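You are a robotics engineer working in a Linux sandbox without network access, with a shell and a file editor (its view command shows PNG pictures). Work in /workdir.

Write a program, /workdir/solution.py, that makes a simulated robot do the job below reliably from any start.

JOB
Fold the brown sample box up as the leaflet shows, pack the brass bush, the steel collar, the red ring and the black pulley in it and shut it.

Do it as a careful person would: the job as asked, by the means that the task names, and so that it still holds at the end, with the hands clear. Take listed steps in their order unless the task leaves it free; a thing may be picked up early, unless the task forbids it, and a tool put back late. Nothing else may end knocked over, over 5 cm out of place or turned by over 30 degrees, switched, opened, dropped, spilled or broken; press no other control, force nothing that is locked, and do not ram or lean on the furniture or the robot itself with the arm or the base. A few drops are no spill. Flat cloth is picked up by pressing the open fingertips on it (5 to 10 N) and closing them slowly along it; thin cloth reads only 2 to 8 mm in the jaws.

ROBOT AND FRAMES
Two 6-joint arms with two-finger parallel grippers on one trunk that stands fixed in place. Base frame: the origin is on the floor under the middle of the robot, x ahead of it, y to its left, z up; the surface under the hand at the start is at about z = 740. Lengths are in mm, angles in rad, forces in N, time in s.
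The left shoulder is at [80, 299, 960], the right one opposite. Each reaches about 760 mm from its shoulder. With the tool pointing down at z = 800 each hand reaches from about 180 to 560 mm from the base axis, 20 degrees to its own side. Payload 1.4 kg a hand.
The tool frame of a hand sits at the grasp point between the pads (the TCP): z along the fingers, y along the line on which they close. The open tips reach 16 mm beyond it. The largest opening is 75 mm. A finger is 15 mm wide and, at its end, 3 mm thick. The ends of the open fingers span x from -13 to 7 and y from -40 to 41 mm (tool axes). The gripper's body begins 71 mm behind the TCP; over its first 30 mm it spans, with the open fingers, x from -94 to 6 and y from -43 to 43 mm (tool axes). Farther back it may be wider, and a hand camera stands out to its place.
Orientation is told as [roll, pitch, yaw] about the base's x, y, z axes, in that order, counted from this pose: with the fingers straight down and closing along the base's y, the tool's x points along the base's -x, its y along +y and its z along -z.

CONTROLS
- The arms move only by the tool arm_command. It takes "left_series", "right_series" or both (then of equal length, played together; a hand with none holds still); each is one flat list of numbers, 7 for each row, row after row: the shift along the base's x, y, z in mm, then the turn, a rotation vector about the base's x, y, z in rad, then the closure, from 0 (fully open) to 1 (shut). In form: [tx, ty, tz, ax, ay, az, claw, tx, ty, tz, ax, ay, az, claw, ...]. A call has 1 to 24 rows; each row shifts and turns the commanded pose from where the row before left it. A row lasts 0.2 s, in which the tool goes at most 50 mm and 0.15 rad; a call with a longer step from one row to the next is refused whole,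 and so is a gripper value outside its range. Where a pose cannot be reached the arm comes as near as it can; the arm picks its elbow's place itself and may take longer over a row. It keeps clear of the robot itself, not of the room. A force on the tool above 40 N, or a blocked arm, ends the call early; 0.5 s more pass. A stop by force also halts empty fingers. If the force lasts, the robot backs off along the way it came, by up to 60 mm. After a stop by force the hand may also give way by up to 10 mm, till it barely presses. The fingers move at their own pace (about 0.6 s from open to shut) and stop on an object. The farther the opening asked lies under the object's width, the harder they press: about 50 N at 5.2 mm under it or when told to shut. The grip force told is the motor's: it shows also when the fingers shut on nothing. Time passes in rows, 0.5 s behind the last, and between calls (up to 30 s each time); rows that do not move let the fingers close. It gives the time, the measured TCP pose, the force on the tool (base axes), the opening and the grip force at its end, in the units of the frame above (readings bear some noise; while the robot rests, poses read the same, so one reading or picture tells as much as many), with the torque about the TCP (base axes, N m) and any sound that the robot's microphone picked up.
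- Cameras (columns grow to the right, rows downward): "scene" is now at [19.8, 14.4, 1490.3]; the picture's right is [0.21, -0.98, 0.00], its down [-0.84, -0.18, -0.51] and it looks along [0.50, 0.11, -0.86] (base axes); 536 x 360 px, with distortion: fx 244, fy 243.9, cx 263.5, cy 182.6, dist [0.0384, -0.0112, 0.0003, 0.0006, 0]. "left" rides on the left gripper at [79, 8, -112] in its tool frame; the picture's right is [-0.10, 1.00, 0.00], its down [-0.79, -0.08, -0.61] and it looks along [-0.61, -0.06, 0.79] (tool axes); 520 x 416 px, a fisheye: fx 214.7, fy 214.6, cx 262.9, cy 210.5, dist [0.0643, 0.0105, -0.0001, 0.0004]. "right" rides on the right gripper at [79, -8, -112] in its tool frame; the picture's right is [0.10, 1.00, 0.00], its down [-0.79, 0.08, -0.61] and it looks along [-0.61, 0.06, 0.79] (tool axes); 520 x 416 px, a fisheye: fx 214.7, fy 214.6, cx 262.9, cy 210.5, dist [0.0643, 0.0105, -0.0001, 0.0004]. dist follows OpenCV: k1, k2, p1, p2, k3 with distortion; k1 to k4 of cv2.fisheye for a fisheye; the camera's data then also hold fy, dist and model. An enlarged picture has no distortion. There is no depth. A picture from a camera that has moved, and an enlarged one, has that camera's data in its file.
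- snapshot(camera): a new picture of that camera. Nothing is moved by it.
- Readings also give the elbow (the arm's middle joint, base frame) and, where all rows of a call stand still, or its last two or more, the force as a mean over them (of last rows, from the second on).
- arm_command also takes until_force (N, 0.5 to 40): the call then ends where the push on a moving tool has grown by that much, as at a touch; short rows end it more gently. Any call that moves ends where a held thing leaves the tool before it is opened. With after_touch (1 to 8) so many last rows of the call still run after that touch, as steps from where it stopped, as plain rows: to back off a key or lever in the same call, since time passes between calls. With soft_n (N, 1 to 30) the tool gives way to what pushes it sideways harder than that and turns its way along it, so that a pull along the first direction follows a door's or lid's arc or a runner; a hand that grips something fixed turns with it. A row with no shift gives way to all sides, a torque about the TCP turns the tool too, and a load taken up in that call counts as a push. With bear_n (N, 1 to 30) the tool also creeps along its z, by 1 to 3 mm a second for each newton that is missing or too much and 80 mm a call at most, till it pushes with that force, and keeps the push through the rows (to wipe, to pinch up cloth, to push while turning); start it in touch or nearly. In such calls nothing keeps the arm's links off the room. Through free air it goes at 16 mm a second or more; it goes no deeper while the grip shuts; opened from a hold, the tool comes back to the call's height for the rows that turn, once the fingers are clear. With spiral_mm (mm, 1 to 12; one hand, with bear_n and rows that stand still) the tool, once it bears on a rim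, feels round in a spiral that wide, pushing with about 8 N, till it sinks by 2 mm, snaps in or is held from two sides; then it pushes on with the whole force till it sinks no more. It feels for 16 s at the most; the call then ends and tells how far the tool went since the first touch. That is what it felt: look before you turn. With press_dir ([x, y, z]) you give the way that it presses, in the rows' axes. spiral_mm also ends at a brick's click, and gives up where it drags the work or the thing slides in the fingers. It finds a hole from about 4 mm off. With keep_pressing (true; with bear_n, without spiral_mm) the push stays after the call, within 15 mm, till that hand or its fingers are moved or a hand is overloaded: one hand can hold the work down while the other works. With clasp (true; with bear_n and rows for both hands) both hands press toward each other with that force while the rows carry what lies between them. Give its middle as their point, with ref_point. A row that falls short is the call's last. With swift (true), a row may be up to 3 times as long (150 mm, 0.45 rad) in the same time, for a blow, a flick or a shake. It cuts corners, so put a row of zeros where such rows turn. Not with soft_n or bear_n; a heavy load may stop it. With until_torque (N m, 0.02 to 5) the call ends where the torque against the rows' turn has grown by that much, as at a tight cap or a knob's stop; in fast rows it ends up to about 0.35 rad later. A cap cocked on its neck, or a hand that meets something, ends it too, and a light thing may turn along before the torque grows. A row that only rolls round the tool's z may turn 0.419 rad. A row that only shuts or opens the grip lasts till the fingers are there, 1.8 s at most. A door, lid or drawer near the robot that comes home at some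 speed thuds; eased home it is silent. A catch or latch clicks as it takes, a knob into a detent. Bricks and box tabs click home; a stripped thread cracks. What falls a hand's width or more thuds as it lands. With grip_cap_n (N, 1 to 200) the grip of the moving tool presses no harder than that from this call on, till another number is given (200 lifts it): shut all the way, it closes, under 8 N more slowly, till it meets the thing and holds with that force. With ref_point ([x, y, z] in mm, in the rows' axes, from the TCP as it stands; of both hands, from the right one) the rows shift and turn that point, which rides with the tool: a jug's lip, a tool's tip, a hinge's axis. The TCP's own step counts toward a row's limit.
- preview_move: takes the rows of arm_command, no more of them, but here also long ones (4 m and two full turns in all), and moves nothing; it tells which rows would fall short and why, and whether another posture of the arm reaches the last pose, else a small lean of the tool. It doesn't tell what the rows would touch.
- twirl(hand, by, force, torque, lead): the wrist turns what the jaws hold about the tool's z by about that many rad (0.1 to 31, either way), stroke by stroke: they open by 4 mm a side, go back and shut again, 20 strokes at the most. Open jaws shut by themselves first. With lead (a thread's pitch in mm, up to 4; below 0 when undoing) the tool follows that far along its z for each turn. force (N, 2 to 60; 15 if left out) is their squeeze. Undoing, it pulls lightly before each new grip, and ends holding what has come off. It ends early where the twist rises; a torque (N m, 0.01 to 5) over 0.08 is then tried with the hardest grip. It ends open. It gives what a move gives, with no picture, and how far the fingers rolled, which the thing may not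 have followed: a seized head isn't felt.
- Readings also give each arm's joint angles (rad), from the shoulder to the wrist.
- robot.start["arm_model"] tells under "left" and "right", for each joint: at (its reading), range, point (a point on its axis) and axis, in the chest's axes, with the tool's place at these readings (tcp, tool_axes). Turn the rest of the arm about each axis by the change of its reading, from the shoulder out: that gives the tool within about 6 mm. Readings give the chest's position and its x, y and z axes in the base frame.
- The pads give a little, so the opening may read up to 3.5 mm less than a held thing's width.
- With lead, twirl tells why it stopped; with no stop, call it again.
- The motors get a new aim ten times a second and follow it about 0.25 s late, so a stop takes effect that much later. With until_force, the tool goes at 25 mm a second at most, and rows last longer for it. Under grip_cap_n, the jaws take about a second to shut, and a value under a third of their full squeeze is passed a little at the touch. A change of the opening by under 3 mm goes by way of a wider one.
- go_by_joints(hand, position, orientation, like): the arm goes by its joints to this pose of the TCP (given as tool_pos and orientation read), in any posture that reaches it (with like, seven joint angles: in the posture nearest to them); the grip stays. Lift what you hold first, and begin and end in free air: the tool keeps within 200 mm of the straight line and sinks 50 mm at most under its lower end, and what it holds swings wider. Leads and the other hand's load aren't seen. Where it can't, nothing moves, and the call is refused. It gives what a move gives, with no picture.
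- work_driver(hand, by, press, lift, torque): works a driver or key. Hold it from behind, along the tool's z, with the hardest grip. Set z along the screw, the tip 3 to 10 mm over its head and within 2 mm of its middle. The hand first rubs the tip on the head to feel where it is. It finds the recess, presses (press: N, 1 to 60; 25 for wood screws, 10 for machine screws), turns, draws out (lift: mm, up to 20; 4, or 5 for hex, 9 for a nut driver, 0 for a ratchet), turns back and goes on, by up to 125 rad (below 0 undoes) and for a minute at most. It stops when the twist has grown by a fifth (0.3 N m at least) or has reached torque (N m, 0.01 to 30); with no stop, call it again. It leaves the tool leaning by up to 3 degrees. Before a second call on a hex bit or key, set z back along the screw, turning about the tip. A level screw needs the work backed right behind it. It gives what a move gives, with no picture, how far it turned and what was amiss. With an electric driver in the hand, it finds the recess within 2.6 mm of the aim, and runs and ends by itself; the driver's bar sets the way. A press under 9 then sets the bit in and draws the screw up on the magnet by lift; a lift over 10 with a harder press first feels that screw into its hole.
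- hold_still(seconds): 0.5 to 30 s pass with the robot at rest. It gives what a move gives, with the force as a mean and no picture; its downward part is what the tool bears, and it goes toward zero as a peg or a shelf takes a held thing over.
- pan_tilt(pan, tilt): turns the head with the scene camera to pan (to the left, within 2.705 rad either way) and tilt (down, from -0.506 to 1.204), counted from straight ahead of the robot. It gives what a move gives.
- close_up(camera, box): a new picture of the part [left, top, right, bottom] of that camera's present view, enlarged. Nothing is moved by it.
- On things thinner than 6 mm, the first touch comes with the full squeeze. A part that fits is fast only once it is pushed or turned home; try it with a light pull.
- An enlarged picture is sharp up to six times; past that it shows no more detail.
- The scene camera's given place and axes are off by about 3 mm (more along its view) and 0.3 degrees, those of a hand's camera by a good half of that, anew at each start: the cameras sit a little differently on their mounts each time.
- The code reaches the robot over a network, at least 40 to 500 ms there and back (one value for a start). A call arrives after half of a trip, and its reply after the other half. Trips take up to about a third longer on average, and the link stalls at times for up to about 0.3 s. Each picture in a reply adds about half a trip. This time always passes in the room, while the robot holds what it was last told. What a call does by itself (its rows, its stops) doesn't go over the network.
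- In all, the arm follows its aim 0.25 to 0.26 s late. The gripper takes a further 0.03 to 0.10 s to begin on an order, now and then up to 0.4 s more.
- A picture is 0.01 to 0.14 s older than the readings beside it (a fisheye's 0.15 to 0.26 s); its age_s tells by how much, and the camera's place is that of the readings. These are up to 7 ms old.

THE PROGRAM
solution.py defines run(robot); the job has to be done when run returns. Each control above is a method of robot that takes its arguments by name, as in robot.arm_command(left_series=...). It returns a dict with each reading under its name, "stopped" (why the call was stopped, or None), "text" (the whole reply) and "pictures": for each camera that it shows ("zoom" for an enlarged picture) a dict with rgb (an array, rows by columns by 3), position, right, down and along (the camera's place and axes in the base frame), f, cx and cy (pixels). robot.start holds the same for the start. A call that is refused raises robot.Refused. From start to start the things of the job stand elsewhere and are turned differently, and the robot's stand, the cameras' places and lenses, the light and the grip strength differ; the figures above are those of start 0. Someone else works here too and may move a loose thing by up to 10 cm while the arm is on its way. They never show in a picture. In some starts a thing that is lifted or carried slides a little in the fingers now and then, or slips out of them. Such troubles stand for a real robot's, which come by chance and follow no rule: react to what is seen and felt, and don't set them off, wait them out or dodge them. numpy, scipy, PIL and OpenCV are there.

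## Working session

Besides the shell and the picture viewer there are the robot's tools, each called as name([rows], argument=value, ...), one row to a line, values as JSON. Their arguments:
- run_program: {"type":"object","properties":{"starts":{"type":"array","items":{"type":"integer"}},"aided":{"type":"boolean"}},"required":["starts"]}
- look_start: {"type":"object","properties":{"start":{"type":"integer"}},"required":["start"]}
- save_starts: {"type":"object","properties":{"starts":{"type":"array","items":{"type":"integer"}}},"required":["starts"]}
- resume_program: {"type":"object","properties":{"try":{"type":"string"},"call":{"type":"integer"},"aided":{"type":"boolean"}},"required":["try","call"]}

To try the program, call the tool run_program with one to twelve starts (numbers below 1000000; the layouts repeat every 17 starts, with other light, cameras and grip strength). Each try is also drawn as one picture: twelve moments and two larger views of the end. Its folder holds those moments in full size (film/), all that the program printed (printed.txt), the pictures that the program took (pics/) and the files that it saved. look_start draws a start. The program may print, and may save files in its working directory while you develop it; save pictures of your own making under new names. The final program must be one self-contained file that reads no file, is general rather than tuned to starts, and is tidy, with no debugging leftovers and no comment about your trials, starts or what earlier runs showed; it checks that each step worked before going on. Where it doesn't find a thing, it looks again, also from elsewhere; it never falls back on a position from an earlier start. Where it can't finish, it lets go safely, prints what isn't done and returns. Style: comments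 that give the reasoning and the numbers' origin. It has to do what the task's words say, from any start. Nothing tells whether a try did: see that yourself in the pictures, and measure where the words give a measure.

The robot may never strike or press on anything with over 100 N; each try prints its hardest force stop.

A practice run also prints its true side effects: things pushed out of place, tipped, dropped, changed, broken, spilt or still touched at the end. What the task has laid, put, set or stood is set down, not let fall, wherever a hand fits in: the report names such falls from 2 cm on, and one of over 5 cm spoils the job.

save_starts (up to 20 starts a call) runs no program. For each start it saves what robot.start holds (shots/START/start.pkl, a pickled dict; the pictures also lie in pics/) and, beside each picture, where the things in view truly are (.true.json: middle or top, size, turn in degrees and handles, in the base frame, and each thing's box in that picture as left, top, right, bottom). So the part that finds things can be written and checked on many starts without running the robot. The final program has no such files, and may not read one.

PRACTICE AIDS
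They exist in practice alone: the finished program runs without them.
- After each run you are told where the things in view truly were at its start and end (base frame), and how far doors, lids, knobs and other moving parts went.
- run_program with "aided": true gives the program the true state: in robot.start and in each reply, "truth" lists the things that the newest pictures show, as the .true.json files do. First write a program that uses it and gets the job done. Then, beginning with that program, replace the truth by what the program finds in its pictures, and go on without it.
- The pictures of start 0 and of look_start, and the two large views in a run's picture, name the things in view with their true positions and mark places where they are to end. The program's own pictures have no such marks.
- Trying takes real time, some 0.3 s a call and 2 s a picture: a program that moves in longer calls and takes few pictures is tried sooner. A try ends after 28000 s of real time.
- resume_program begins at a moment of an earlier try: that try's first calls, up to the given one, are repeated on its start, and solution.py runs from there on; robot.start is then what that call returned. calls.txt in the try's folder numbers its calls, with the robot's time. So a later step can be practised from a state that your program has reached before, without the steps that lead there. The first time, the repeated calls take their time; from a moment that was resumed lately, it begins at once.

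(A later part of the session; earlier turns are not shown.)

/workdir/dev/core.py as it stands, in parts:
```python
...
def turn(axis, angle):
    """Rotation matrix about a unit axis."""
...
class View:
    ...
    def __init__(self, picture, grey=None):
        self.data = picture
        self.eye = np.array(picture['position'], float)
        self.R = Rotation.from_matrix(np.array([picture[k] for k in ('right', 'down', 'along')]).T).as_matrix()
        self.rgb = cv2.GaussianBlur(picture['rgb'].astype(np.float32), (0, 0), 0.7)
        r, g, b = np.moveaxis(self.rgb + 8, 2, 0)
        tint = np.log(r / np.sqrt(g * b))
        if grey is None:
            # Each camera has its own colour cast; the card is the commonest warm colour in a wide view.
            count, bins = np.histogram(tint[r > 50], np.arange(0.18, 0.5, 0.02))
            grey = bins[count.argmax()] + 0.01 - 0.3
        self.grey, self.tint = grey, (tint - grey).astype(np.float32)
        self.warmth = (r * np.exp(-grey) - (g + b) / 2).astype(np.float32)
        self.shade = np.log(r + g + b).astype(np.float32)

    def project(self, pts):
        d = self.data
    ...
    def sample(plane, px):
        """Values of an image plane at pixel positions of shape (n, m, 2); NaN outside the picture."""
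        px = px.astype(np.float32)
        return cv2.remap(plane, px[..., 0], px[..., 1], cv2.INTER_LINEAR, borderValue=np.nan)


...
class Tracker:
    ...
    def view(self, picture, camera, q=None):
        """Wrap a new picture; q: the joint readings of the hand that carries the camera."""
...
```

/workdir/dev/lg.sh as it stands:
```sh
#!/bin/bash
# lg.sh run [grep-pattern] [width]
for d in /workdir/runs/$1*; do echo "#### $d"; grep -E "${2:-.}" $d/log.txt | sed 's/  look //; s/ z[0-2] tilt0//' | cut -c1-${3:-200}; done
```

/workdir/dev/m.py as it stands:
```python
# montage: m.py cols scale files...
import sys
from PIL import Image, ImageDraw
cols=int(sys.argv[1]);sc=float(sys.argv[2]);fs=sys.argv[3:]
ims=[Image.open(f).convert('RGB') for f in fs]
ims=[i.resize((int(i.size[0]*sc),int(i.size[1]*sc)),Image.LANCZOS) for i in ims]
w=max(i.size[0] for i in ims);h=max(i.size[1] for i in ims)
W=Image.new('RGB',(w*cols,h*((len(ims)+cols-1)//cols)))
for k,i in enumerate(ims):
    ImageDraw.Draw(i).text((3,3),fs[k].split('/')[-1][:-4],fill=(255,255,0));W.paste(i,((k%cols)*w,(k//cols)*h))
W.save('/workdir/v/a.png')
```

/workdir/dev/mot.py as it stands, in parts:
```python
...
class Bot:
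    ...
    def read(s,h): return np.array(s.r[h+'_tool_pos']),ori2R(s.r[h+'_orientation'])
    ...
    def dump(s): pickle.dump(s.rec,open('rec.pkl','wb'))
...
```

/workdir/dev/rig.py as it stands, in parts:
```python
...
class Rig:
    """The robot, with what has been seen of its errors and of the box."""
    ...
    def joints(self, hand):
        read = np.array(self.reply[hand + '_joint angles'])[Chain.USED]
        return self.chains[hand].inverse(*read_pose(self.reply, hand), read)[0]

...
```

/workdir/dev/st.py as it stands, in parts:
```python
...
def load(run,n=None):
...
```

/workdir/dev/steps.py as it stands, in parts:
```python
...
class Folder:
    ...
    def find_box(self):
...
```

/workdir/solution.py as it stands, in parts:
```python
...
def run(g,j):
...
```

run_program(starts=[3,15,10,6], aided=true)

```text
start 3: the program ran to its end; ended at 15 s after 8 calls; force stops 0; side effects: none; picture: runs/073_start3/film.png
truly, at the start (base frame, mm): brown sample box middle [319.0, 78.0, 741.0], turned 155.0 degrees; brass bush middle [469.0, 348.0, 750.0], turned -89.0 degrees; brown sample box inside top [319.0, 76.0, 743.0], turned 155.0 degrees; steel collar middle [480.0, -337.0, 748.0], turned 39.0 degrees; red ring middle [454.0, -105.0, 749.0], turned -9.0 degrees; black pulley middle [241.0, 292.0, 749.0], turned 36.0 degrees; brown sample box left back ear middle [381.0, -62.0, 741.0], turned to 0.0 degrees (shut 90.0, open 0.0); brown sample box left lid wing middle [329.0, -147.0, 741.0], turned to 0.0 degrees (shut 90.0, open 0.0); brown sample box back wall middle [276.0, -13.0, 741.0], turned to -0.0 degrees (shut 90.0, open 0.0); brown sample box lid middle [235.0, -100.0, 741.0], turned to -0.0 degrees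 (shut 90.0, open 0.0); brown sample box left side middle [424.0, 28.0, 741.0], turned to 0.0 degrees (shut 90.0, open 0.0); brown sample box lid flap middle [196.0, -182.0, 741.0], turned to 0.0 degrees (shut 90.0, open 0.0); brown sample box right front ear middle [259.0, 220.0, 741.0], turned to -0.0 degrees (shut 90.0, open 0.0); brown sample box front wall middle [362.0, 169.0, 741.0], turned to -0.0 degrees (shut 90.0, open 0.0); brown sample box right side middle [215.0, 127.0, 741.0], turned to 0.0 degrees (shut 90.0, open 0.0); brown sample box right lid wing middle [139.0, -57.0, 741.0], turned to 0.0 degrees (shut 90.0, open 0.0)
truly, at the end (base frame, mm): brown sample box middle [319.0, 78.0, 741.0], turned 155.0 degrees; brass bush middle [469.0, 348.0, 750.0], turned -89.0 degrees; brown sample box inside top [319.0, 76.0, 743.0], turned 155.0 degrees; steel collar middle [480.0, -337.0, 748.0], turned 39.0 degrees; red ring middle [454.0, -105.0, 749.0], turned -9.0 degrees; black pulley middle [241.0, 292.0, 749.0], turned 36.0 degrees; brown sample box right front ear middle [259.0, 220.0, 741.0], turned to -0.0 degrees (shut 90.0, open 0.0); brown sample box inner wall middle [386.0, 218.0, 741.0], turned to -0.0 degrees (shut 90.0, open 0.0); brown sample box wall top middle [374.0, 194.0, 741.0], turned to -0.0 degrees (shut 90.0, open 0.0); brown sample box front wall middle [362.0, 169.0, 741.0], turned to -0.0 degrees (shut 90.0, open 0.0); brown sample box right side middle [215.0, 127.0, 741.0], turned to 0.0 degrees (shut 90.0, open 0.0); brown sample box left lid wing middle [329.0, -147.0, 741.0], turned to 0.0 degrees (shut 90.0, open 0.0); brown sample box lid flap middle [196.0, -182.0, 741.0], turned to 0.0 degrees (shut 90.0, open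 0.0); brown sample box lid middle [235.0, -100.0, 741.0], turned to -0.0 degrees (shut 90.0, open 0.0); brown sample box left back ear middle [381.0, -62.0, 741.0], turned to 0.0 degrees (shut 90.0, open 0.0); brown sample box left front ear middle [467.0, 121.0, 741.0], turned to -0.0 degrees (shut 90.0, open 0.0)
truly, parts that move: brown sample box left back ear turns from 90 (shut) to 0 (open) degrees: 0 at the start, 0 to 0 on the way, 0 at the end; brown sample box left lid wing turns from 90 (shut) to 0 (open) degrees: 0 at the start, 0 to 0 on the way, 0 at the end; brown sample box back wall turns from 90 (shut) to 0 (open) degrees: -0 at the start, -0 to -0 on the way, -0 at the end; brown sample box lid turns from 90 (shut) to 0 (open) degrees: -0 at the start, -0 to -0 on the way, -0 at the end; brown sample box left side turns from 90 (shut) to 0 (open) degrees: 0 at the start, 0 to 0 on the way, 0 at the end; brown sample box lid flap turns from 90 (shut) to 0 (open) degrees: 0 at the start, 0 to 0 on the way, 0 at the end; brown sample box right front ear turns from 90 (shut) to 0 (open) degrees: -0 at the start, -0 to -0 on the way, -0 at the end; brown sample box front wall turns from 90 (shut) to 0 (open) degrees: -0 at the start, -0 to -0 on the way, -0 at the end

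start 15: the program ran to its end; ended at 20 s after 16 calls; force stops 0; side effects: none; picture: runs/073_start15/film.png
truly, at the start (base frame, mm): brown sample box middle [485.0, 173.0, 741.0], turned -175.0 degrees; brass bush middle [681.0, 447.0, 750.0], turned -39.0 degrees; brown sample box inside top [485.0, 171.0, 743.0], turned -175.0 degrees; steel collar middle [643.0, -302.0, 748.0], turned -54.0 degrees; red ring middle [458.0, -229.0, 749.0], turned -38.0 degrees; black pulley middle [592.0, 480.0, 749.0], turned 89.0 degrees; brown sample box right lid wing middle [399.0, -35.0, 741.0], turned to 0.0 degrees (shut 90.0, open 0.0); brown sample box right front ear middle [361.0, 264.0, 741.0], turned to -0.0 degrees (shut 90.0, open 0.0); brown sample box right back ear middle [379.0, 62.0, 741.0], turned to 0.0 degrees (shut 90.0, open 0.0); brown sample box right side middle [370.0, 162.0, 741.0], turned to 0.0 degrees (shut 90.0, open 0.0); brown sample box lid flap middle [511.0, -113.0, 741.0], turned to 0.0 degrees (shut 90.0, open 0.0); brown sample box lid middle [503.0, -23.0, 741.0], turned to 0.0 degrees (shut 90.0, open 0.0); brown sample box front wall middle [476.0, 273.0, 741.0], turned to -0.0 degrees (shut 90.0, open 0.0); brown sample box wall top middle [473.0, 300.0, 741.0], turned to -0.0 degrees (shut 90.0, open 0.0); brown sample box inner wall middle [471.0, 327.0, 741.0], turned to 0.0 degrees (shut 90.0, open 0.0); brown sample box back wall middle [494.0, 72.0, 741.0], turned to -0.0 degrees (shut 90.0, open 0.0)
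truly, at the end (base frame, mm): brown sample box middle [485.0, 173.0, 741.0], turned -175.0 degrees; brass bush middle [659.0, 524.0, 750.0], turned -42.0 degrees; brown sample box inside top [485.0, 171.0, 743.0], turned -175.0 degrees; red ring middle [458.0, -229.0, 749.0], turned -38.0 degrees; black pulley middle [592.0, 480.0, 749.0], turned 89.0 degrees; brown sample box lid flap middle [511.0, -113.0, 741.0], turned to 0.0 degrees (shut 90.0, open 0.0); brown sample box inner wall middle [471.0, 327.0, 741.0], turned to 0.0 degrees (shut 90.0, open 0.0); brown sample box left front ear middle [591.0, 285.0, 741.0], turned to -0.0 degrees (shut 90.0, open 0.0); brown sample box right lid wing middle [399.0, -35.0, 741.0], turned to 0.0 degrees (shut 90.0, open 0.0); brown sample box wall top middle [473.0, 300.0, 741.0], turned to -0.0 degrees (shut 90.0, open 0.0); brown sample box lid middle [503.0, -23.0, 741.0], turned to 0.0 degrees (shut 90.0, open 0.0); brown sample box front wall middle [476.0, 273.0, 741.0], turned to -0.0 degrees (shut 90.0, open 0.0); brown sample box left lid wing middle [608.0, -16.0, 741.0], turned to 0.0 degrees (shut 90.0, open 0.0); brown sample box left side middle [600.0, 183.0, 741.0], turned to 0.0 degrees (shut 90.0, open 0.0); brown sample box right back ear middle [379.0, 62.0, 741.0], turned to 0.0 degrees (shut 90.0, open 0.0); brown sample box back wall middle [494.0, 72.0, 741.0], turned to -0.0 degrees (shut 90.0, open 0.0)
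truly, parts that move: brown sample box right lid wing turns from 90 (shut) to 0 (open) degrees: 0 at the start, 0 to 0 on the way, 0 at the end; brown sample box right front ear turns from 90 (shut) to 0 (open) degrees: -0 at the start, -0 to -0 on the way, -0 at the end; brown sample box right back ear turns from 90 (shut) to 0 (open) degrees: 0 at the start, 0 to 0 on the way, 0 at the end; brown sample box right side turns from 90 (shut) to 0 (open) degrees: 0 at the start, 0 to 0 on the way, 0 at the end; brown sample box lid flap turns from 90 (shut) to 0 (open) degrees: 0 at the start, 0 to 0 on the way, 0 at the end; brown sample box lid turns from 90 (shut) to 0 (open) degrees: 0 at the start, 0 to 0 on the way, 0 at the end; brown sample box front wall turns from 90 (shut) to 0 (open) degrees: -0 at the start, -0 to -0 on the way, -0 at the end; brown sample box wall top turns from 90 (shut) to 0 (open) degrees: -0 at the start, -0 to -0 on the way, -0 at the end

start 10: the program ran to its end; ended at 23 s after 16 calls; force stops 0; side effects: none; picture: runs/073_start10/film.png
truly, at the start (base frame, mm): brown sample box middle [325.0, 171.0, 741.0], turned 160.0 degrees; brass bush middle [602.0, 380.0, 750.0], turned 170.0 degrees; brown sample box inside top [324.0, 169.0, 743.0], turned 160.0 degrees; steel collar middle [348.0, -210.0, 748.0], turned -79.0 degrees; red ring middle [425.0, -268.0, 749.0], turned -60.0 degrees; black pulley middle [412.0, 460.0, 749.0], turned 145.0 degrees; brown sample box lid middle [257.0, -14.0, 741.0], turned to 0.0 degrees (shut 90.0, open 0.0); brown sample box front wall middle [359.0, 265.0, 741.0], turned to -0.0 degrees (shut 90.0, open 0.0); brown sample box wall top middle [369.0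, 291.0, 741.0], turned to -0.0 degrees (shut 90.0, open 0.0); brown sample box right front ear middle [252.0, 307.0, 741.0], turned to -0.0 degrees (shut 90.0, open 0.0); brown sample box inner wall middle [378.0, 316.0, 741.0], turned to 0.0 degrees (shut 90.0, open 0.0); brown sample box left lid wing middle [355.0, -53.0, 741.0], turned to 0.0 degrees (shut 90.0, open 0.0); brown sample box back wall middle [290.0, 76.0, 741.0], turned to -0.0 degrees (shut 90.0, open 0.0); brown sample box lid flap middle [226.0, -99.0, 741.0], turned to 0.0 degrees (shut 90.0, open 0.0); brown sample box right lid wing middle [157.0, 20.0, 741.0], turned to 0.0 degrees (shut 90.0, open 0.0); brown sample box left back ear middle [399.0, 37.0, 741.0], turned to 0.0 degrees (shut 90.0, open 0.0)
truly, at the end (base frame, mm): brown sample box middle [325.0, 171.0, 741.0], turned 160.0 degrees; brass bush middle [602.0, 380.0, 750.0], turned 170.0 degrees; brown sample box inside top [324.0, 169.0, 743.0], turned 160.0 degrees; steel collar middle [348.0, -210.0, 748.0], turned -79.0 degrees; red ring middle [425.0, -268.0, 749.0], turned -60.0 degrees; black pulley middle [412.0, 460.0, 749.0], turned 145.0 degrees; brown sample box inner wall middle [378.0, 316.0, 741.0], turned to 0.0 degrees (shut 90.0, open 0.0); brown sample box wall top middle [369.0, 291.0, 741.0], turned to -0.0 degrees (shut 90.0, open 0.0); brown sample box front wall middle [359.0, 265.0, 741.0], turned to -0.0 degrees (shut 90.0, open 0.0); brown sample box left lid wing middle [355.0, -53.0, 741.0], turned to 0.0 degrees (shut 90.0, open 0.0); brown sample box right front ear middle [252.0, 307.0, 741.0], turned to -0.0 degrees (shut 90.0, open 0.0); brown sample box left front ear middle [469.0, 227.0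, 741.0], turned to -0.0 degrees (shut 90.0, open 0.0); brown sample box lid flap middle [226.0, -99.0, 741.0], turned to 0.0 degrees (shut 90.0, open 0.0); brown sample box left back ear middle [399.0, 37.0, 741.0], turned to 0.0 degrees (shut 90.0, open 0.0); brown sample box lid middle [257.0, -14.0, 741.0], turned to 0.0 degrees (shut 90.0, open 0.0); stores carton middle [735.0, -214.0, 785.0], turned -87.0 degrees
truly, parts that move: brown sample box lid turns from 90 (shut) to 0 (open) degrees: 0 at the start, 0 to 0 on the way, 0 at the end; brown sample box front wall turns from 90 (shut) to 0 (open) degrees: -0 at the start, -0 to -0 on the way, -0 at the end; brown sample box wall top turns from 90 (shut) to 0 (open) degrees: -0 at the start, -0 to -0 on the way, -0 at the end; brown sample box right front ear turns from 90 (shut) to 0 (open) degrees: -0 at the start, -0 to -0 on the way, -0 at the end; brown sample box inner wall turns from 90 (shut) to 0 (open) degrees: 0 at the start, 0 to 0 on the way, 0 at the end; brown sample box left lid wing turns from 90 (shut) to 0 (open) degrees: 0 at the start, 0 to 0 on the way, 0 at the end; brown sample box back wall turns from 90 (shut) to 0 (open) degrees: -0 at the start, -0 to -0 on the way, -0 at the end; brown sample box lid flap turns from 90 (shut) to 0 (open) degrees: 0 at the start, 0 to 0 on the way, 0 at the end

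start 6: the program ran to its end; ended at 24 s after 16 calls; force stops 0; side effects: none; picture: runs/073_start6/film.png
truly, at the start (base frame, mm): brown sample box middle [472.0, -99.0, 741.0], turned 176.0 degrees; brass bush middle [430.0, 256.0, 750.0], turned 109.0 degrees; brown sample box inside top [472.0, -101.0, 743.0], turned 176.0 degrees; steel collar middle [669.0, -344.0, 748.0], turned -65.0 degrees; red ring middle [498.0, -455.0, 749.0], turned 100.0 degrees; black pulley middle [582.0, 360.0, 749.0], turned 106.0 degrees; brown sample box right lid wing middle [351.0, -290.0, 741.0], turned to 0.0 degrees (shut 90.0, open 0.0); brown sample box right back ear middle [349.0, -190.0, 741.0], turned to 0.0 degrees (shut 90.0, open 0.0); brown sample box lid middle [457.0, -295.0, 741.0], turned to 0.0 degrees (shut 90.0, open 0.0); brown sample box back wall middle [464.0, -200.0, 741.0], turned to -0.0 degrees (shut 90.0, open 0.0); brown sample box lid flap middle [450.0, -385.0, 741.0], turned to 0.0 degrees (shut 90.0, open 0.0); brown sample box right side middle [356.0, -90.0, 741.0], turned to 0.0 degrees (shut 90.0, open 0.0); brown sample box left lid wing middle [561.0, -306.0, 741.0], turned to 0.0 degrees (shut 90.0, open 0.0); brown sample box left back ear middle [579.0, -208.0, 741.0], turned to 0.0 degrees (shut 90.0, open 0.0); brown sample box right front ear middle [365.0, 12.0, 741.0], turned to -0.0 degrees (shut 90.0, open 0.0); brown sample box left side middle [587.0, -108.0, 741.0], turned to 0.0 degrees (shut 90.0, open 0.0)
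truly, at the end (base frame, mm): brown sample box middle [472.0, -99.0, 741.0], turned 176.0 degrees; brass bush middle [430.0, 256.0, 750.0], turned 109.0 degrees; brown sample box inside top [472.0, -101.0, 743.0], turned 176.0 degrees; steel collar middle [669.0, -344.0, 748.0], turned -65.0 degrees; red ring middle [498.0, -455.0, 749.0], turned 100.0 degrees; black pulley middle [582.0, 360.0, 749.0], turned 106.0 degrees; brown sample box lid flap middle [450.0, -385.0, 741.0], turned to 0.0 degrees (shut 90.0, open 0.0); brown sample box left lid wing middle [561.0, -306.0, 741.0], turned to 0.0 degrees (shut 90.0, open 0.0); brown sample box lid middle [457.0, -295.0, 741.0], turned to 0.0 degrees (shut 90.0, open 0.0); brown sample box right lid wing middle [351.0, -290.0, 741.0], turned to 0.0 degrees (shut 90.0, open 0.0); brown sample box back wall middle [464.0, -200.0, 741.0], turned to -0.0 degrees (shut 90.0, open 0.0); brown sample box left back ear middle [579.0, -208.0, 741.0], turned to 0.0 degrees (shut 90.0, open 0.0); brown sample box right back ear middle [349.0, -190.0, 741.0], turned to 0.0 degrees (shut 90.0, open 0.0); brown sample box inner wall middle [484.0, 56.0, 741.0], turned to 0.0 degrees (shut 90.0, open 0.0); stores carton middle [884.0, 429.0, 782.0], turned -88.0 degrees; brown sample box wall top middle [482.0, 29.0, 741.0], turned to -0.0 degrees (shut 90.0, open 0.0)
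truly, parts that move: brown sample box right lid wing turns from 90 (shut) to 0 (open) degrees: 0 at the start, 0 to 0 on the way, 0 at the end; brown sample box right back ear turns from 90 (shut) to 0 (open) degrees: 0 at the start, 0 to 0 on the way, 0 at the end; brown sample box lid turns from 90 (shut) to 0 (open) degrees: 0 at the start, 0 to 0 on the way, 0 at the end; brown sample box back wall turns from 90 (shut) to 0 (open) degrees: -0 at the start, -0 to -0 on the way, -0 at the end; brown sample box lid flap turns from 90 (shut) to 0 (open) degrees: 0 at the start, 0 to 0 on the way, 0 at the end; brown sample box right side turns from 90 (shut) to 0 (open) degrees: 0 at the start, 0 to 0 on the way, 0 at the end; brown sample box left lid wing turns from 90 (shut) to 0 (open) degrees: 0 at the start, 0 to 0 on the way, 0 at the end; brown sample box left back ear turns from 90 (shut) to 0 (open) degrees: 0 at the start, 0 to 0 on the way, 0 at the end
```

```bash
cd /workdir; dev/lg.sh 073 . 170; python3 dev/m.py 4 0.8 runs/073_start15/ov00{2,3,4,6}.png runs/073_start15/ov0{07,09,10,12}.png runs/073_start10/ov0{07,10,13,16}.png
```

```text
#### /workdir/runs/073_start10
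edge 198.0
scene 0.96 189 d0 #2 t9 box 325,169,160 (true 325,171,160) 
left 1.00 133 d0 #3 t9 box 325,169,160 (true 325,171,160) 
right 0.98 109 d0 #4 t9 box 324,169,160 (true 325,171,160) 
brass bush [602. 380. 750.] lean 20 r 547.8722478826611
left 0.00 0 d133 #6 t13 box 324,169,160 (true 325,171,160) 
black pulley [412. 460. 749.] lean 10 r 386.6574711550263
left 1.00 56 d0 #9 t17 box 324,169,160 (true 325,171,160) 
steel collar [ 348. -210.  748.] lean 10 r 301.73498305632376
right 1.00 147 d0 #12 t20 box 323,170,160 (true 325,171,160) 
red ring [ 425. -268.  749.] lean 10 r 366.4000545851488
right 0.96 80 d0 #15 t22 box 322,170,160 (true 325,171,160) 
END #16 t22 box 322,170,160 (true 325,171,160) 
#### /workdir/runs/073_start15
edge 304.0
scene 0.96 235 d0 #2 t8 box 488,171,185 (true 485,173,185) 
left 0.99 251 d0 #3 t8 box 490,170,185 (true 485,173,185) 
right 0.99 201 d0 #4 t8 box 489,170,185 (true 485,173,185) 
brass bush [681. 447. 750.] lean 40 r 638.1614215854794
left 0.00 0 d133 #6 t12 box 489,170,185 (true 485,173,185) 
black pulley [592. 480. 749.] lean 20 r 561.6262102145874
left 1.00 47 d0 #9 t15 box 490,169,185 (true 485,173,185) 
steel collar [ 643. -302.  748.] lean 30 r 583.0034305216394
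right 0.97 36 d0 #12 t18 box 490,169,185 (true 485,173,185) 
red ring [ 458. -229.  749.] lean 10 r 404.2833164997042
right 0.99 141 d0 #15 t20 box 490,169,185 (true 485,173,185) 
END #16 t20 box 490,169,185 (true 485,173,185) 
#### /workdir/runs/073_start3
edge 194.0
scene 0.97 184 d0 #2 t8 box 318,76,155 (true 319,78,155) 
left 0.99 119 d0 #3 t8 box 319,76,155 (true 319,78,155) 
right 1.00 110 d0 #4 t8 box 318,76,155 (true 319,78,155) 
brass bush [469. 348. 750.] lean 10 r 411.80699362686886
left 1.00 59 d0 #6 t12 box 318,76,155 (true 319,78,155) 
black pulley [241. 292. 749.] lean 10 r 181.1767093199344
   > 8 left hand out of reach, approached as far as the arm can: row 7 (row 7: the arm would meet the robot's body; short by 11.0 mm and 0.0 rad)
Traceback (most recent call last):
  File "/workdir/dev/lab.py", line 73, in run
    try: f(g,job)
  File "solution.py", line 20, in run
    g.travel(h,np.r_[p[:2],800],R,opening=75,clear=90)
  File "/workdir/dev/rig.py", line 161, in travel
    self.move({hand: self.route(hand, point, R, at, opening, clear)}, grip_cap_n=200)
  File "/workdir/dev/rig.py", line 122, in move
    raise Trouble(reply['stopped'] or 'a pose was out of reach')
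rig.Trouble: a pose was out of reach
END #8 t15 box 318,76,155 (true 319,78,155) 
#### /workdir/runs/073_start6
edge 302.0
scene 0.97 230 d0 #2 t8 box 474,-97,176 (true 472,-99,176) 
left 0.96 163 d0 #3 t8 box 476,-98,175 (true 472,-99,176) 
right 1.00 254 d0 #4 t8 box 474,-101,175 (true 472,-99,176) 
brass bush [430. 256. 750.] lean 10 r 372.6070316030013
left 0.96 136 d0 #6 t12 box 475,-102,175 (true 472,-99,176) 
black pulley [582. 360. 749.] lean 10 r 525.4369610143542
left 0.00 6 d133 #9 t15 box 475,-102,175 (true 472,-99,176) 
steel collar [ 669. -344.  748.] lean 30 r 610.5874220781166
right 1.00 48 d0 #12 t20 box 475,-102,175 (true 472,-99,176) 
red ring [ 498. -455.  749.] lean 10 r 464.6170466093555
right 0.99 89 d0 #15 t23 box 475,-102,175 (true 472,-99,176) 
END #16 t23 box 475,-102,175 (true 472,-99,176) 
```

View /workdir/v/a.png

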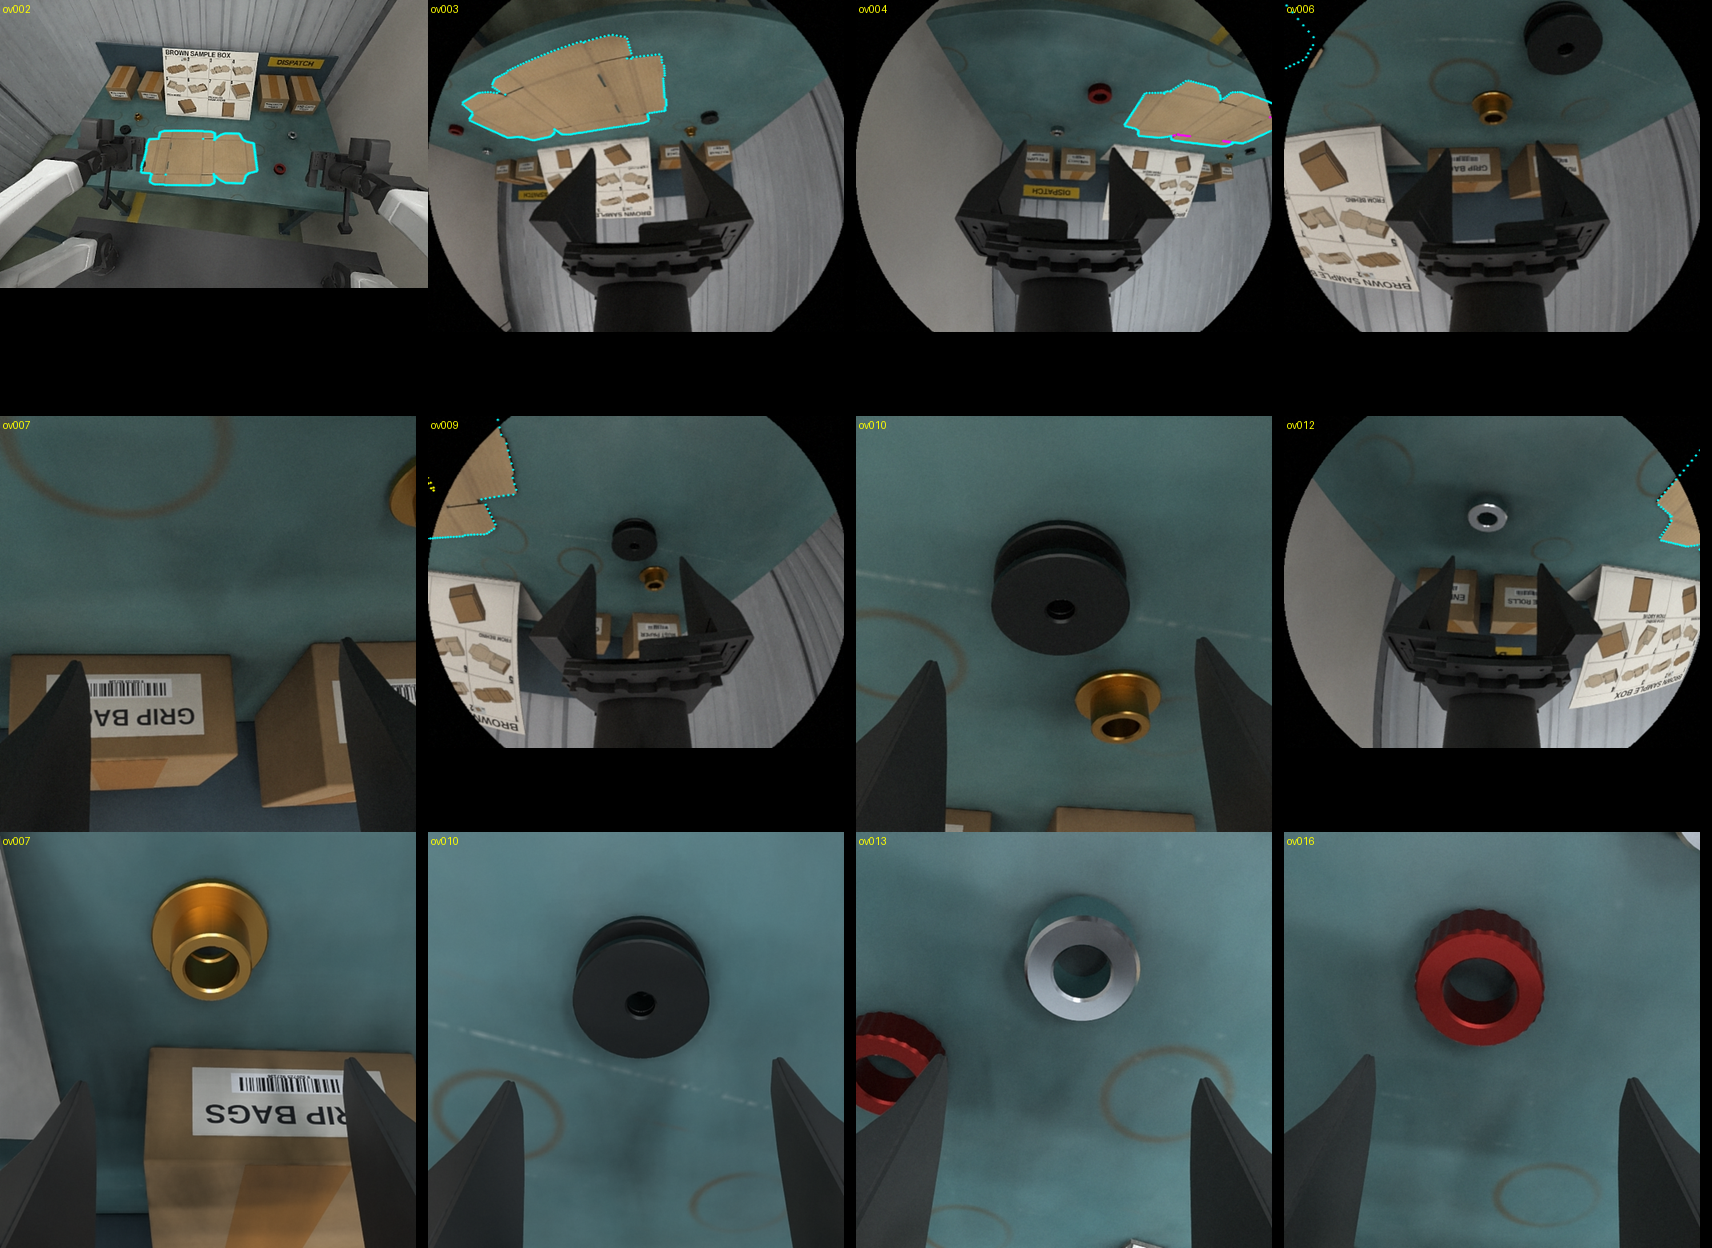

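```bash
cd /workdir/dev
cat > pv.py <<'E'
"""all saved views with corrected cameras and the true part places"""
import pickle,glob,json
from steps import *
np.set_printoptions(precision=2,suppress=True,linewidth=200)
NAMES=('brass bush','black pulley','steel collar','red ring')
def true(s):
    T={}
    for f in glob.glob(f'/workdir/shots/{s}/pics/*.true.json'):
        J=json.load(open(f))
        for t in (J if isinstance(J,list) else J['things']):
            if t['name'] in NAMES: T[t['name']]=np.array(t['centre'])
    return T
class R0:
    def __init__(s,st): s.start=st
def start_views(s):
    g=Rig(R0(pickle.load(open(f'/workdir/shots/{s}/start.pkl','rb'))));j=Folder(g);j.find_box();out=[]
    for c in ('scene','left','right'):
        v=g.box.view(g.reply['pictures'][c],c,g.joints(c) if c in HANDS else None);out.append((f's{s}{c}',v,true(s)))
    return out
def run_views(run):
    s=int(run.split('start')[1]);g=Rig(R0(pickle.load(open(f'/workdir/shots/{s}/start.pkl','rb'))));out=[]
    for f in sorted(glob.glob(f'/workdir/runs/{run}/view*.pkl')):
        data,c,q,x,P,grey,ta=pickle.load(open(f,'rb'));g.box.x,g.box.P,g.box.grey=x,P,grey
        T=true(s);n=int(f[-7:-4])
        if run=='073_start15' and n>4: T['brass bush']=np.array([659,524,750.])
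        out.append((f'{run}#{n}{c}',g.box.view(data,c,q),T))
    return out
if __name__=='__main__':
    V=[v for s in range(17) for v in start_views(s)]+[v for s in (3,6,10,15) for v in run_views(f'073_start{s}')]
    pickle.dump(V,open('/tmp/pv.pkl','wb'))
E
time python3 pv.py; cat > t19.py <<'E'
from pv import *
V=pickle.load(open('/tmp/pv.pkl','rb'))
G={'brass bush':(21,3),'black pulley':(24,18),'steel collar':(20,17),'red ring':(23,18)}
a=np.linspace(0,2*np.pi,20,endpoint=False);D=np.c_[np.cos(a),np.sin(a),0*a]
for n,(R,h) in G.items():
    print(n)
    for tag,v,T in V:
        if n not in T or not (tag.startswith('073') and 'scene' in tag or np.linalg.norm(T[n]-v.eye)<230 or tag in('s3left','s3right','s0left','s13left','s0scene','s2scene','s5scene','s12scene')): continue
        c=np.r_[T[n][:2],740]
        f=lambda P:np.nanmedian([v.sample(p,v.project(P[None]))[0] for p in (v.tint,np.log((v.rgb[...,1]+8)/(v.rgb[...,2]+8)),v.shade)],1)
        print('  ',tag.ljust(22),f(c+D*(R-5)+h*Z),f(c+D*(R+22)+9*Z))
E
python3 t19.py 2>/dev/null
```

```text
brass bush
   s0scene                [0.48 0.55 5.39] [-0.28  0.06  5.7 ]
   s0left                 [0.6  0.67 5.56] [-0.26  0.04  5.9 ]
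   s2scene                [0.51 0.63 5.31] [-0.29  0.07  5.69]
   s3left                 [0.47 0.54 5.26] [-0.23  0.03  5.53]
   s3right                [0.43 0.56 4.96] [-0.3   0.04  5.39]
   s5scene                [0.18 0.26 5.24] [-0.22  0.02  5.48]
   s13left                [ 0.02 -0.02  4.81] [ 0.03 -0.02  4.85]
   073_start3#2scene      [0.29 0.35 5.27] [-0.23  0.02  5.65]
   073_start3#6left       [0.65 0.73 5.17] [-0.25  0.03  5.46]
   073_start6#2scene      [0.43 0.52 5.33] [-0.29  0.04  5.68]
   073_start6#6left       [0.5  0.65 5.13] [-0.29  0.04  5.56]
   073_start6#9left       [-0.24  0.04  5.71] [-0.26  0.04  5.74]
   073_start10#2scene     [0.54 0.55 5.2 ] [-0.24 -0.01  5.46]
   073_start10#6left      [0.68 0.69 5.21] [-0.28 -0.04  5.44]
   073_start15#2scene     [0.48 0.51 5.18] [-0.28  0.03  5.56]
   073_start15#6left      [-0.29  0.01  5.39] [-0.26  0.01  5.28]
black pulley
   s0scene                [-0.08  0.07  4.91] [-0.27  0.06  5.64]
   s0left                 [-0.03  0.05  5.22] [-0.24  0.04  5.86]
   s2scene                [-0.02  0.07  5.23] [-0.04  0.08  5.33]
   s3left                 [-0.04  0.03  5.29] [-0.21  0.03  5.64]
   s3right                [-0.09  0.04  4.49] [-0.3   0.04  5.35]
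   s5scene                [-0.02  0.03  5.14] [-0.12  0.02  5.33]
   s12scene               [-0.15  0.04  4.94] [-0.28  0.03  5.68]
   s13left                [-0.08 -0.04  4.78] [-0.3  -0.06  5.56]
   073_start3#2scene      [-0.1   0.02  4.99] [-0.25  0.01  5.58]
   073_start3#3left       [nan nan nan] [nan nan nan]
   073_start3#6left       [nan nan nan] [nan nan nan]
   073_start6#2scene      [-0.12  0.06  4.64] [-0.29  0.04  5.57]
   073_start6#9left       [-0.3   0.04  5.32] [-0.28  0.04  5.37]
   073_start10#2scene     [0.05 0.03 4.9 ] [ 0.   -0.01  5.1 ]
   073_start10#6left      [nan nan nan] [nan nan nan]
   073_start10#9left      [-0.05 -0.04  4.64] [-0.29 -0.04  5.58]
   073_start15#2scene     [-0.13  0.03  4.65] [-0.26  0.02  5.56]
   073_start15#6left      [-0.06  0.01  4.47] [-0.28  0.01  5.36]
   073_start15#9left      [-0.2   0.02  4.58] [-0.3   0.01  5.4 ]
steel collar
   s0scene                [0.01 0.06 5.22] [-0.13  0.07  5.27]
   s0left                 [-0.02  0.06  5.68] [-0.21  0.06  5.54]
   s2scene                [-0.07  0.05  5.65] [-0.26  0.08  5.42]
   s3left                 [0.04 0.08 4.66] [-0.18  0.05  5.29]
   s3right                [-0.03  0.06  5.4 ] [-0.26  0.05  5.27]
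   s5scene                [-0.01  0.04  5.67] [-0.28  0.03  5.38]
   s12scene               [-0.06  0.04  5.58] [-0.26  0.05  5.47]
   s13left                [-0.06 -0.04  5.4 ] [-0.27 -0.04  5.32]
   073_start3#2scene      [-0.06  0.    5.53] [-0.21  0.02  5.48]
   073_start6#2scene      [-0.09  0.03  5.62] [-0.29  0.05  5.49]
   073_start6#12right     [-0.03  0.02  5.86] [-0.28  0.04  5.33]
   073_start10#2scene     [-0.04 -0.02  5.72] [-0.25 -0.01  5.53]
   073_start10#12right    [-0.11 -0.05  5.37] [-0.23 -0.03  5.55]
   073_start10#15right    [-0.08 -0.03  5.72] [-0.19 -0.03  5.8 ]
   073_start15#2scene     [-0.05  0.01  5.54] [-0.25  0.03  5.35]
   073_start15#12right    [-0.16 -0.01  5.23] [-0.24  0.01  5.28]
red ring
   s0scene                [0.62 0.1  5.08] [-0.26  0.07  5.46]
   s0left                 [0.35 0.07 5.43] [-0.24  0.05  5.62]
   s2scene                [0.74 0.14 5.1 ] [-0.25  0.08  5.49]
   s3left                 [0.93 0.07 4.69] [-0.28  0.04  5.42]
   s3right                [0.85 0.1  4.91] [-0.28  0.04  5.34]
   s5scene                [0.   0.03 4.88] [-0.    0.03  4.79]
   s12scene               [0.8  0.09 5.17] [-0.26  0.04  5.53]
   s13left                [ 0.27 -0.03  5.22] [-0.26 -0.05  5.34]
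   073_start3#2scene      [0.71 0.05 5.24] [-0.26  0.02  5.68]
   073_start6#2scene      [0.02 0.04 4.94] [0.   0.04 4.89]
   073_start6#12right     [nan nan nan] [nan nan nan]
   073_start6#15right     [1.23 0.14 4.92] [-0.23  0.04  5.53]
   073_start10#2scene     [0.88 0.04 4.99] [-0.25 -0.01  5.47]
   073_start10#15right    [-0.11 -0.02  5.12] [-0.23 -0.03  5.56]
   073_start15#2scene     [0.9  0.07 4.94] [-0.25  0.02  5.46]
   073_start15#12right    [nan nan nan] [nan nan nan]
   073_start15#15right    [0.89 0.06 4.85] [-0.24  0.    5.38]
real	1m37.043s
user	1m17.383s
sys	0m19.905s
```

```bash
cd /workdir/dev; python3 - <<'E'
s=open('core.py').read()
s=s.replace("""        self.shade = np.log(r + g + b).astype(np.float32)
""","""        self.shade = np.log(r + g + b).astype(np.float32)
        self.yellow = np.log(g / b).astype(np.float32)
""")
s+='''

# ---------------------------------------------------------------- the parts

# Radius and height of the widest face that shows from above (the bush's is its foot flange), height of the
# fingertips that hold it (over that flange), and the width that they then read. Measured on enlarged pictures.
PARTS = {'brass bush': (21, 3, 8, 24), 'steel collar': (20, 17, 2, 40),
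         'red ring': (23, 18, 2, 46), 'black pulley': (24, 18, 2, 48)}
ROUND = np.array([turn(Z, a) @ X for a in np.arange(20) * np.pi / 10])


def likeness(view, name, places, margin):
    """How well the picture shows a part standing at each place: its colour `margin` mm inside its rim, and a
    step in colour from there to as far outside, most of the way round."""
    radius, height = PARTS[name][:2]
    far = ((places - view.eye) @ ROUND.T > 0)[..., None]
    inside = view.project(places[:, None] + (radius - margin) * ROUND + height * Z)
    outside = view.project(places[:, None] + (radius + margin) * ROUND + far * 19 * Z)
    planes = view.tint, view.yellow, view.shade
    (tint, yellow, shade), beyond = (np.nan_to_num([view.sample(p, px) for p in planes]) for px in (inside, outside))
    brighter = shade - beyond[2]
    colour = {'brass bush': (yellow > 0.36) & (tint > 0.3),
              'red ring': (tint > 0.5) & (yellow < 0.3),
              'steel collar': (abs(tint) < 0.17) & (brighter > -0.35) & ((beyond[0] < -0.17) | (beyond[0] > 0.2)),
              'black pulley': (tint < 0.12) & (brighter < -0.25) & ((beyond[0] < -0.17) | (beyond[0] > 0.2))}[name]
    step = np.linalg.norm([tint - beyond[0], yellow - beyond[1], 0.4 * brighter], axis=0)
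    return (colour * np.tanh(step / 0.15)).mean(1), (colour * step).mean(1)


def find_part(view, name, centre, reach, taken=()):
    """Where the part stands, within `reach` (x, y) of `centre` and not on a place that another one has taken,
    and how sure that is (0..1)."""
    places = np.mgrid[-reach[0]:reach[0] + 1:5, -reach[1]:reach[1] + 1:5, :1].reshape(3, -1).T + centre
    for other in taken:
        places = places[np.linalg.norm(places - other, axis=1) > 28]
    score = np.concatenate([likeness(view, name, some, 6)[0] for some in np.array_split(places, 4)])
    places = places[score.argmax()] + np.mgrid[-8:9, -8:9, :1].reshape(3, -1).T
    pixel = np.linalg.norm(places[0] - view.eye) / view.data['f']
    sharp = likeness(view, name, places, 1.5 + pixel)[1]
    weight = (sharp - 0.85 * sharp.max()).clip(1e-9)
    return weight @ places / weight.sum(), score.max()
'''
open('core.py','w').write(s)
E
sed -i "s/V=\[v for s in range(17)/V=[v for s in range(17)/" pv.py
cat > t20.py <<'E'
from pv import *
import time
V=pickle.load(open('/tmp/pv.pkl','rb'))
for tag,v,T in V:
    if not (tag.startswith('073') or 'scene' in tag): continue
    r,g,b=np.moveaxis(v.rgb+8,2,0);v.yellow=np.log(g/b).astype(np.float32)
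    o=tag.ljust(21);t0=time.time()
    for n in PARTS:
        p,sc=find_part(v,n,np.array([460,0,740.]),(270,560))
        d=(p-T[n])[:2] if n in T else np.zeros(2)
        o+=f" | {n[-4:]} {sc:.2f} "+(f"{d[0]:4.0f},{d[1]:4.0f}" if np.hypot(*d)<60 else '  ---    ')
    print(o,'%.1fs'%(time.time()-t0))
E
python3 t20.py
```

```text
s0scene               | bush 1.00   -3,   3 | llar 0.64   ---     | ring 1.00   -3,   8 | lley 0.97   -5,  -1 0.6s
s1scene               | bush 1.00   -2,  -1 | llar 0.72   ---     | ring 1.00   -8,   2 | lley 0.98   -8,  -7 0.7s
s2scene               | bush 1.00   -3,  -1 | llar 0.89   -3,  -1 | ring 1.00   -6,   0 | lley 0.88   ---     0.7s
s3scene               | bush 0.25   -3,  -0 | llar 0.83   -2,  -2 | ring 1.00   -6,  -0 | lley 0.94   -5,  -4 0.7s
s4scene               | bush 1.00    2,  -3 | llar 0.77    1,  -5 | ring 1.00   -2,  -1 | lley 0.98   -3,  -8 0.7s
s5scene               | bush 1.00   ---     | llar 0.96    5,   1 | ring 0.00   ---     | lley 0.62   ---     0.7s
s6scene               | bush 0.94   ---     | llar 0.72   ---     | ring 0.00   ---     | lley 0.63   ---     0.6s
s7scene               | bush 0.35   ---     | llar 0.92   -1,   1 | ring 1.00   -5,   7 | lley 0.67   ---     0.7s
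s8scene               | bush 1.00   -1,   0 | llar 0.92    3,  -1 | ring 1.00   -0,  -0 | lley 0.83   ---     0.7s
s9scene               | bush 0.99   ---     | llar 0.70   ---     | ring 1.00   -7,   2 | lley 0.94   -4,  -3 0.6s
s10scene              | bush 0.75   ---     | llar 0.91    0,  -2 | ring 1.00   -4,   1 | lley 0.83   ---     0.7s
s11scene              | bush 1.00    0,  -0 | llar 0.73   ---     | ring 1.00   -2,   4 | lley 0.97   -5,  -3 0.6s
s12scene              | bush 0.99    0,   0 | llar 0.89   -2,   2 | ring 1.00   -3,   4 | lley 0.98   -5,  -6 0.6s
s13scene              | bush 0.45   ---     | llar 0.71   ---     | ring 1.00    2,   2 | lley 0.98    1,  -5 0.7s
s14scene              | bush 0.49   ---     | llar 0.56   ---     | ring 1.00  -13,   6 | lley 0.97  -10,  -4 0.6s
s15scene              | bush 1.00    5,  -1 | llar 0.71   ---     | ring 0.65   -3,  -2 | lley 0.73   ---     0.6s
s16scene              | bush 1.00    0,   1 | llar 0.94    6,   3 | ring 1.00    0,   6 | lley 0.93   -2,  -1 0.7s
073_start3#2scene     | bush 0.78   ---     | llar 0.72   ---     | ring 1.00   -6,  -0 | lley 0.95   -5,  -4 0.9s
073_start3#3left      | bush 1.00   -4,  -2 | llar 0.84    2,  -6 | ring 1.00   -9,  13 | lley 0.53   ---     0.9s
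073_start3#4right     | bush 0.70  -14, -29 | llar 0.93    4,  -9 | ring 1.00   -7, -13 | lley 0.50   ---     0.7s
073_start3#6left      | bush 1.00   -2,  -0 | llar 0.68   ---     | ring 0.00   ---     | lley 0.57   ---     0.8s
073_start6#2scene     | bush 1.00    2,   3 | llar 0.88    1,   4 | ring 0.00   ---     | lley 0.99   -3,   0 0.6s
073_start6#3left      | bush 1.00    1,  -3 | llar 0.74    2,   4 | ring 0.99  -10,  41 | lley 0.99  -21,  -6 0.7s
073_start6#4right     | bush 0.80   28,  44 | llar 0.93   18,  -0 | ring 1.00   -0,   4 | lley 0.87   11,   6 0.7s
073_start6#6left      | bush 1.00    5,  -5 | llar 0.74    4, -10 | ring 0.79   -6,  52 | lley 0.63   ---     0.7s
073_start6#9left      | bush 0.68   ---     | llar 0.50   ---     | ring 0.00   ---     | lley 0.99  -32,  -6 0.7s
073_start6#12right    | bush 0.10   ---     | llar 0.98    1,   1 | ring 0.00   ---     | lley 0.45   ---     0.7s
073_start6#15right    | bush 0.05   ---     | llar 0.76   ---     | ring 1.00    0,  -2 | lley 0.62   ---     0.5s
073_start10#2scene    | bush 1.00    1,  -1 | llar 0.89    0,  -2 | ring 1.00   -4,   1 | lley 0.87   ---     0.5s
073_start10#3left     | bush 1.00    8,   1 | llar 0.74   ---     | ring 1.00    3,   2 | lley 0.99   -2,  -4 0.6s
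073_start10#4right    | bush 0.00   ---     | llar 0.98   -1, -12 | ring 1.00   -1, -13 | lley 0.46   ---     0.7s
073_start10#6left     | bush 1.00    1,  -2 | llar 0.75   ---     | ring 0.00   ---     | lley 0.35   ---     0.7s
073_start10#9left     | bush 0.10   -4,   2 | llar 0.65   ---     | ring 0.00   ---     | lley 0.99   -4,  -0 0.7s
073_start10#12right   | bush 0.00   ---     | llar 0.92   -8,  -3 | ring 0.75  -10,   0 | lley 0.82  -14, -31 0.7s
073_start10#15right   | bush 0.00   ---     | llar 0.59   ---     | ring 1.00   -9,  -6 | lley 0.63   ---     0.7s
073_start15#2scene    | bush 1.00    5,  -1 | llar 0.89    2,  -3 | ring 1.00   -2,  -2 | lley 0.85    3,  -4 0.6s
073_start15#3left     | bush 1.00    2,   1 | llar 0.78   -7,  19 | ring 1.00  -12,  34 | lley 0.98   -9,  -6 0.7s
073_start15#4right    | bush 0.60   -6, -50 | llar 0.94   12, -13 | ring 1.00   -1, -13 | lley 0.83   ---     0.7s
073_start15#6left     | bush 1.00   ---     | llar 0.59   ---     | ring 0.05   ---     | lley 0.89   15,   6 0.7s
073_start15#9left     | bush 1.00   33,   9 | llar 0.48   ---     | ring 0.05   ---     | lley 0.98   25,   5 0.7s
073_start15#12right   | bush 0.00   ---     | llar 0.98   -3, -10 | ring 0.00   ---     | lley 0.43   ---     0.6s
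073_start15#15right   | bush 0.65    6,  16 | llar 0.73   ---     | ring 1.00   -4,  -5 | lley 0.72   ---     0.7s
```

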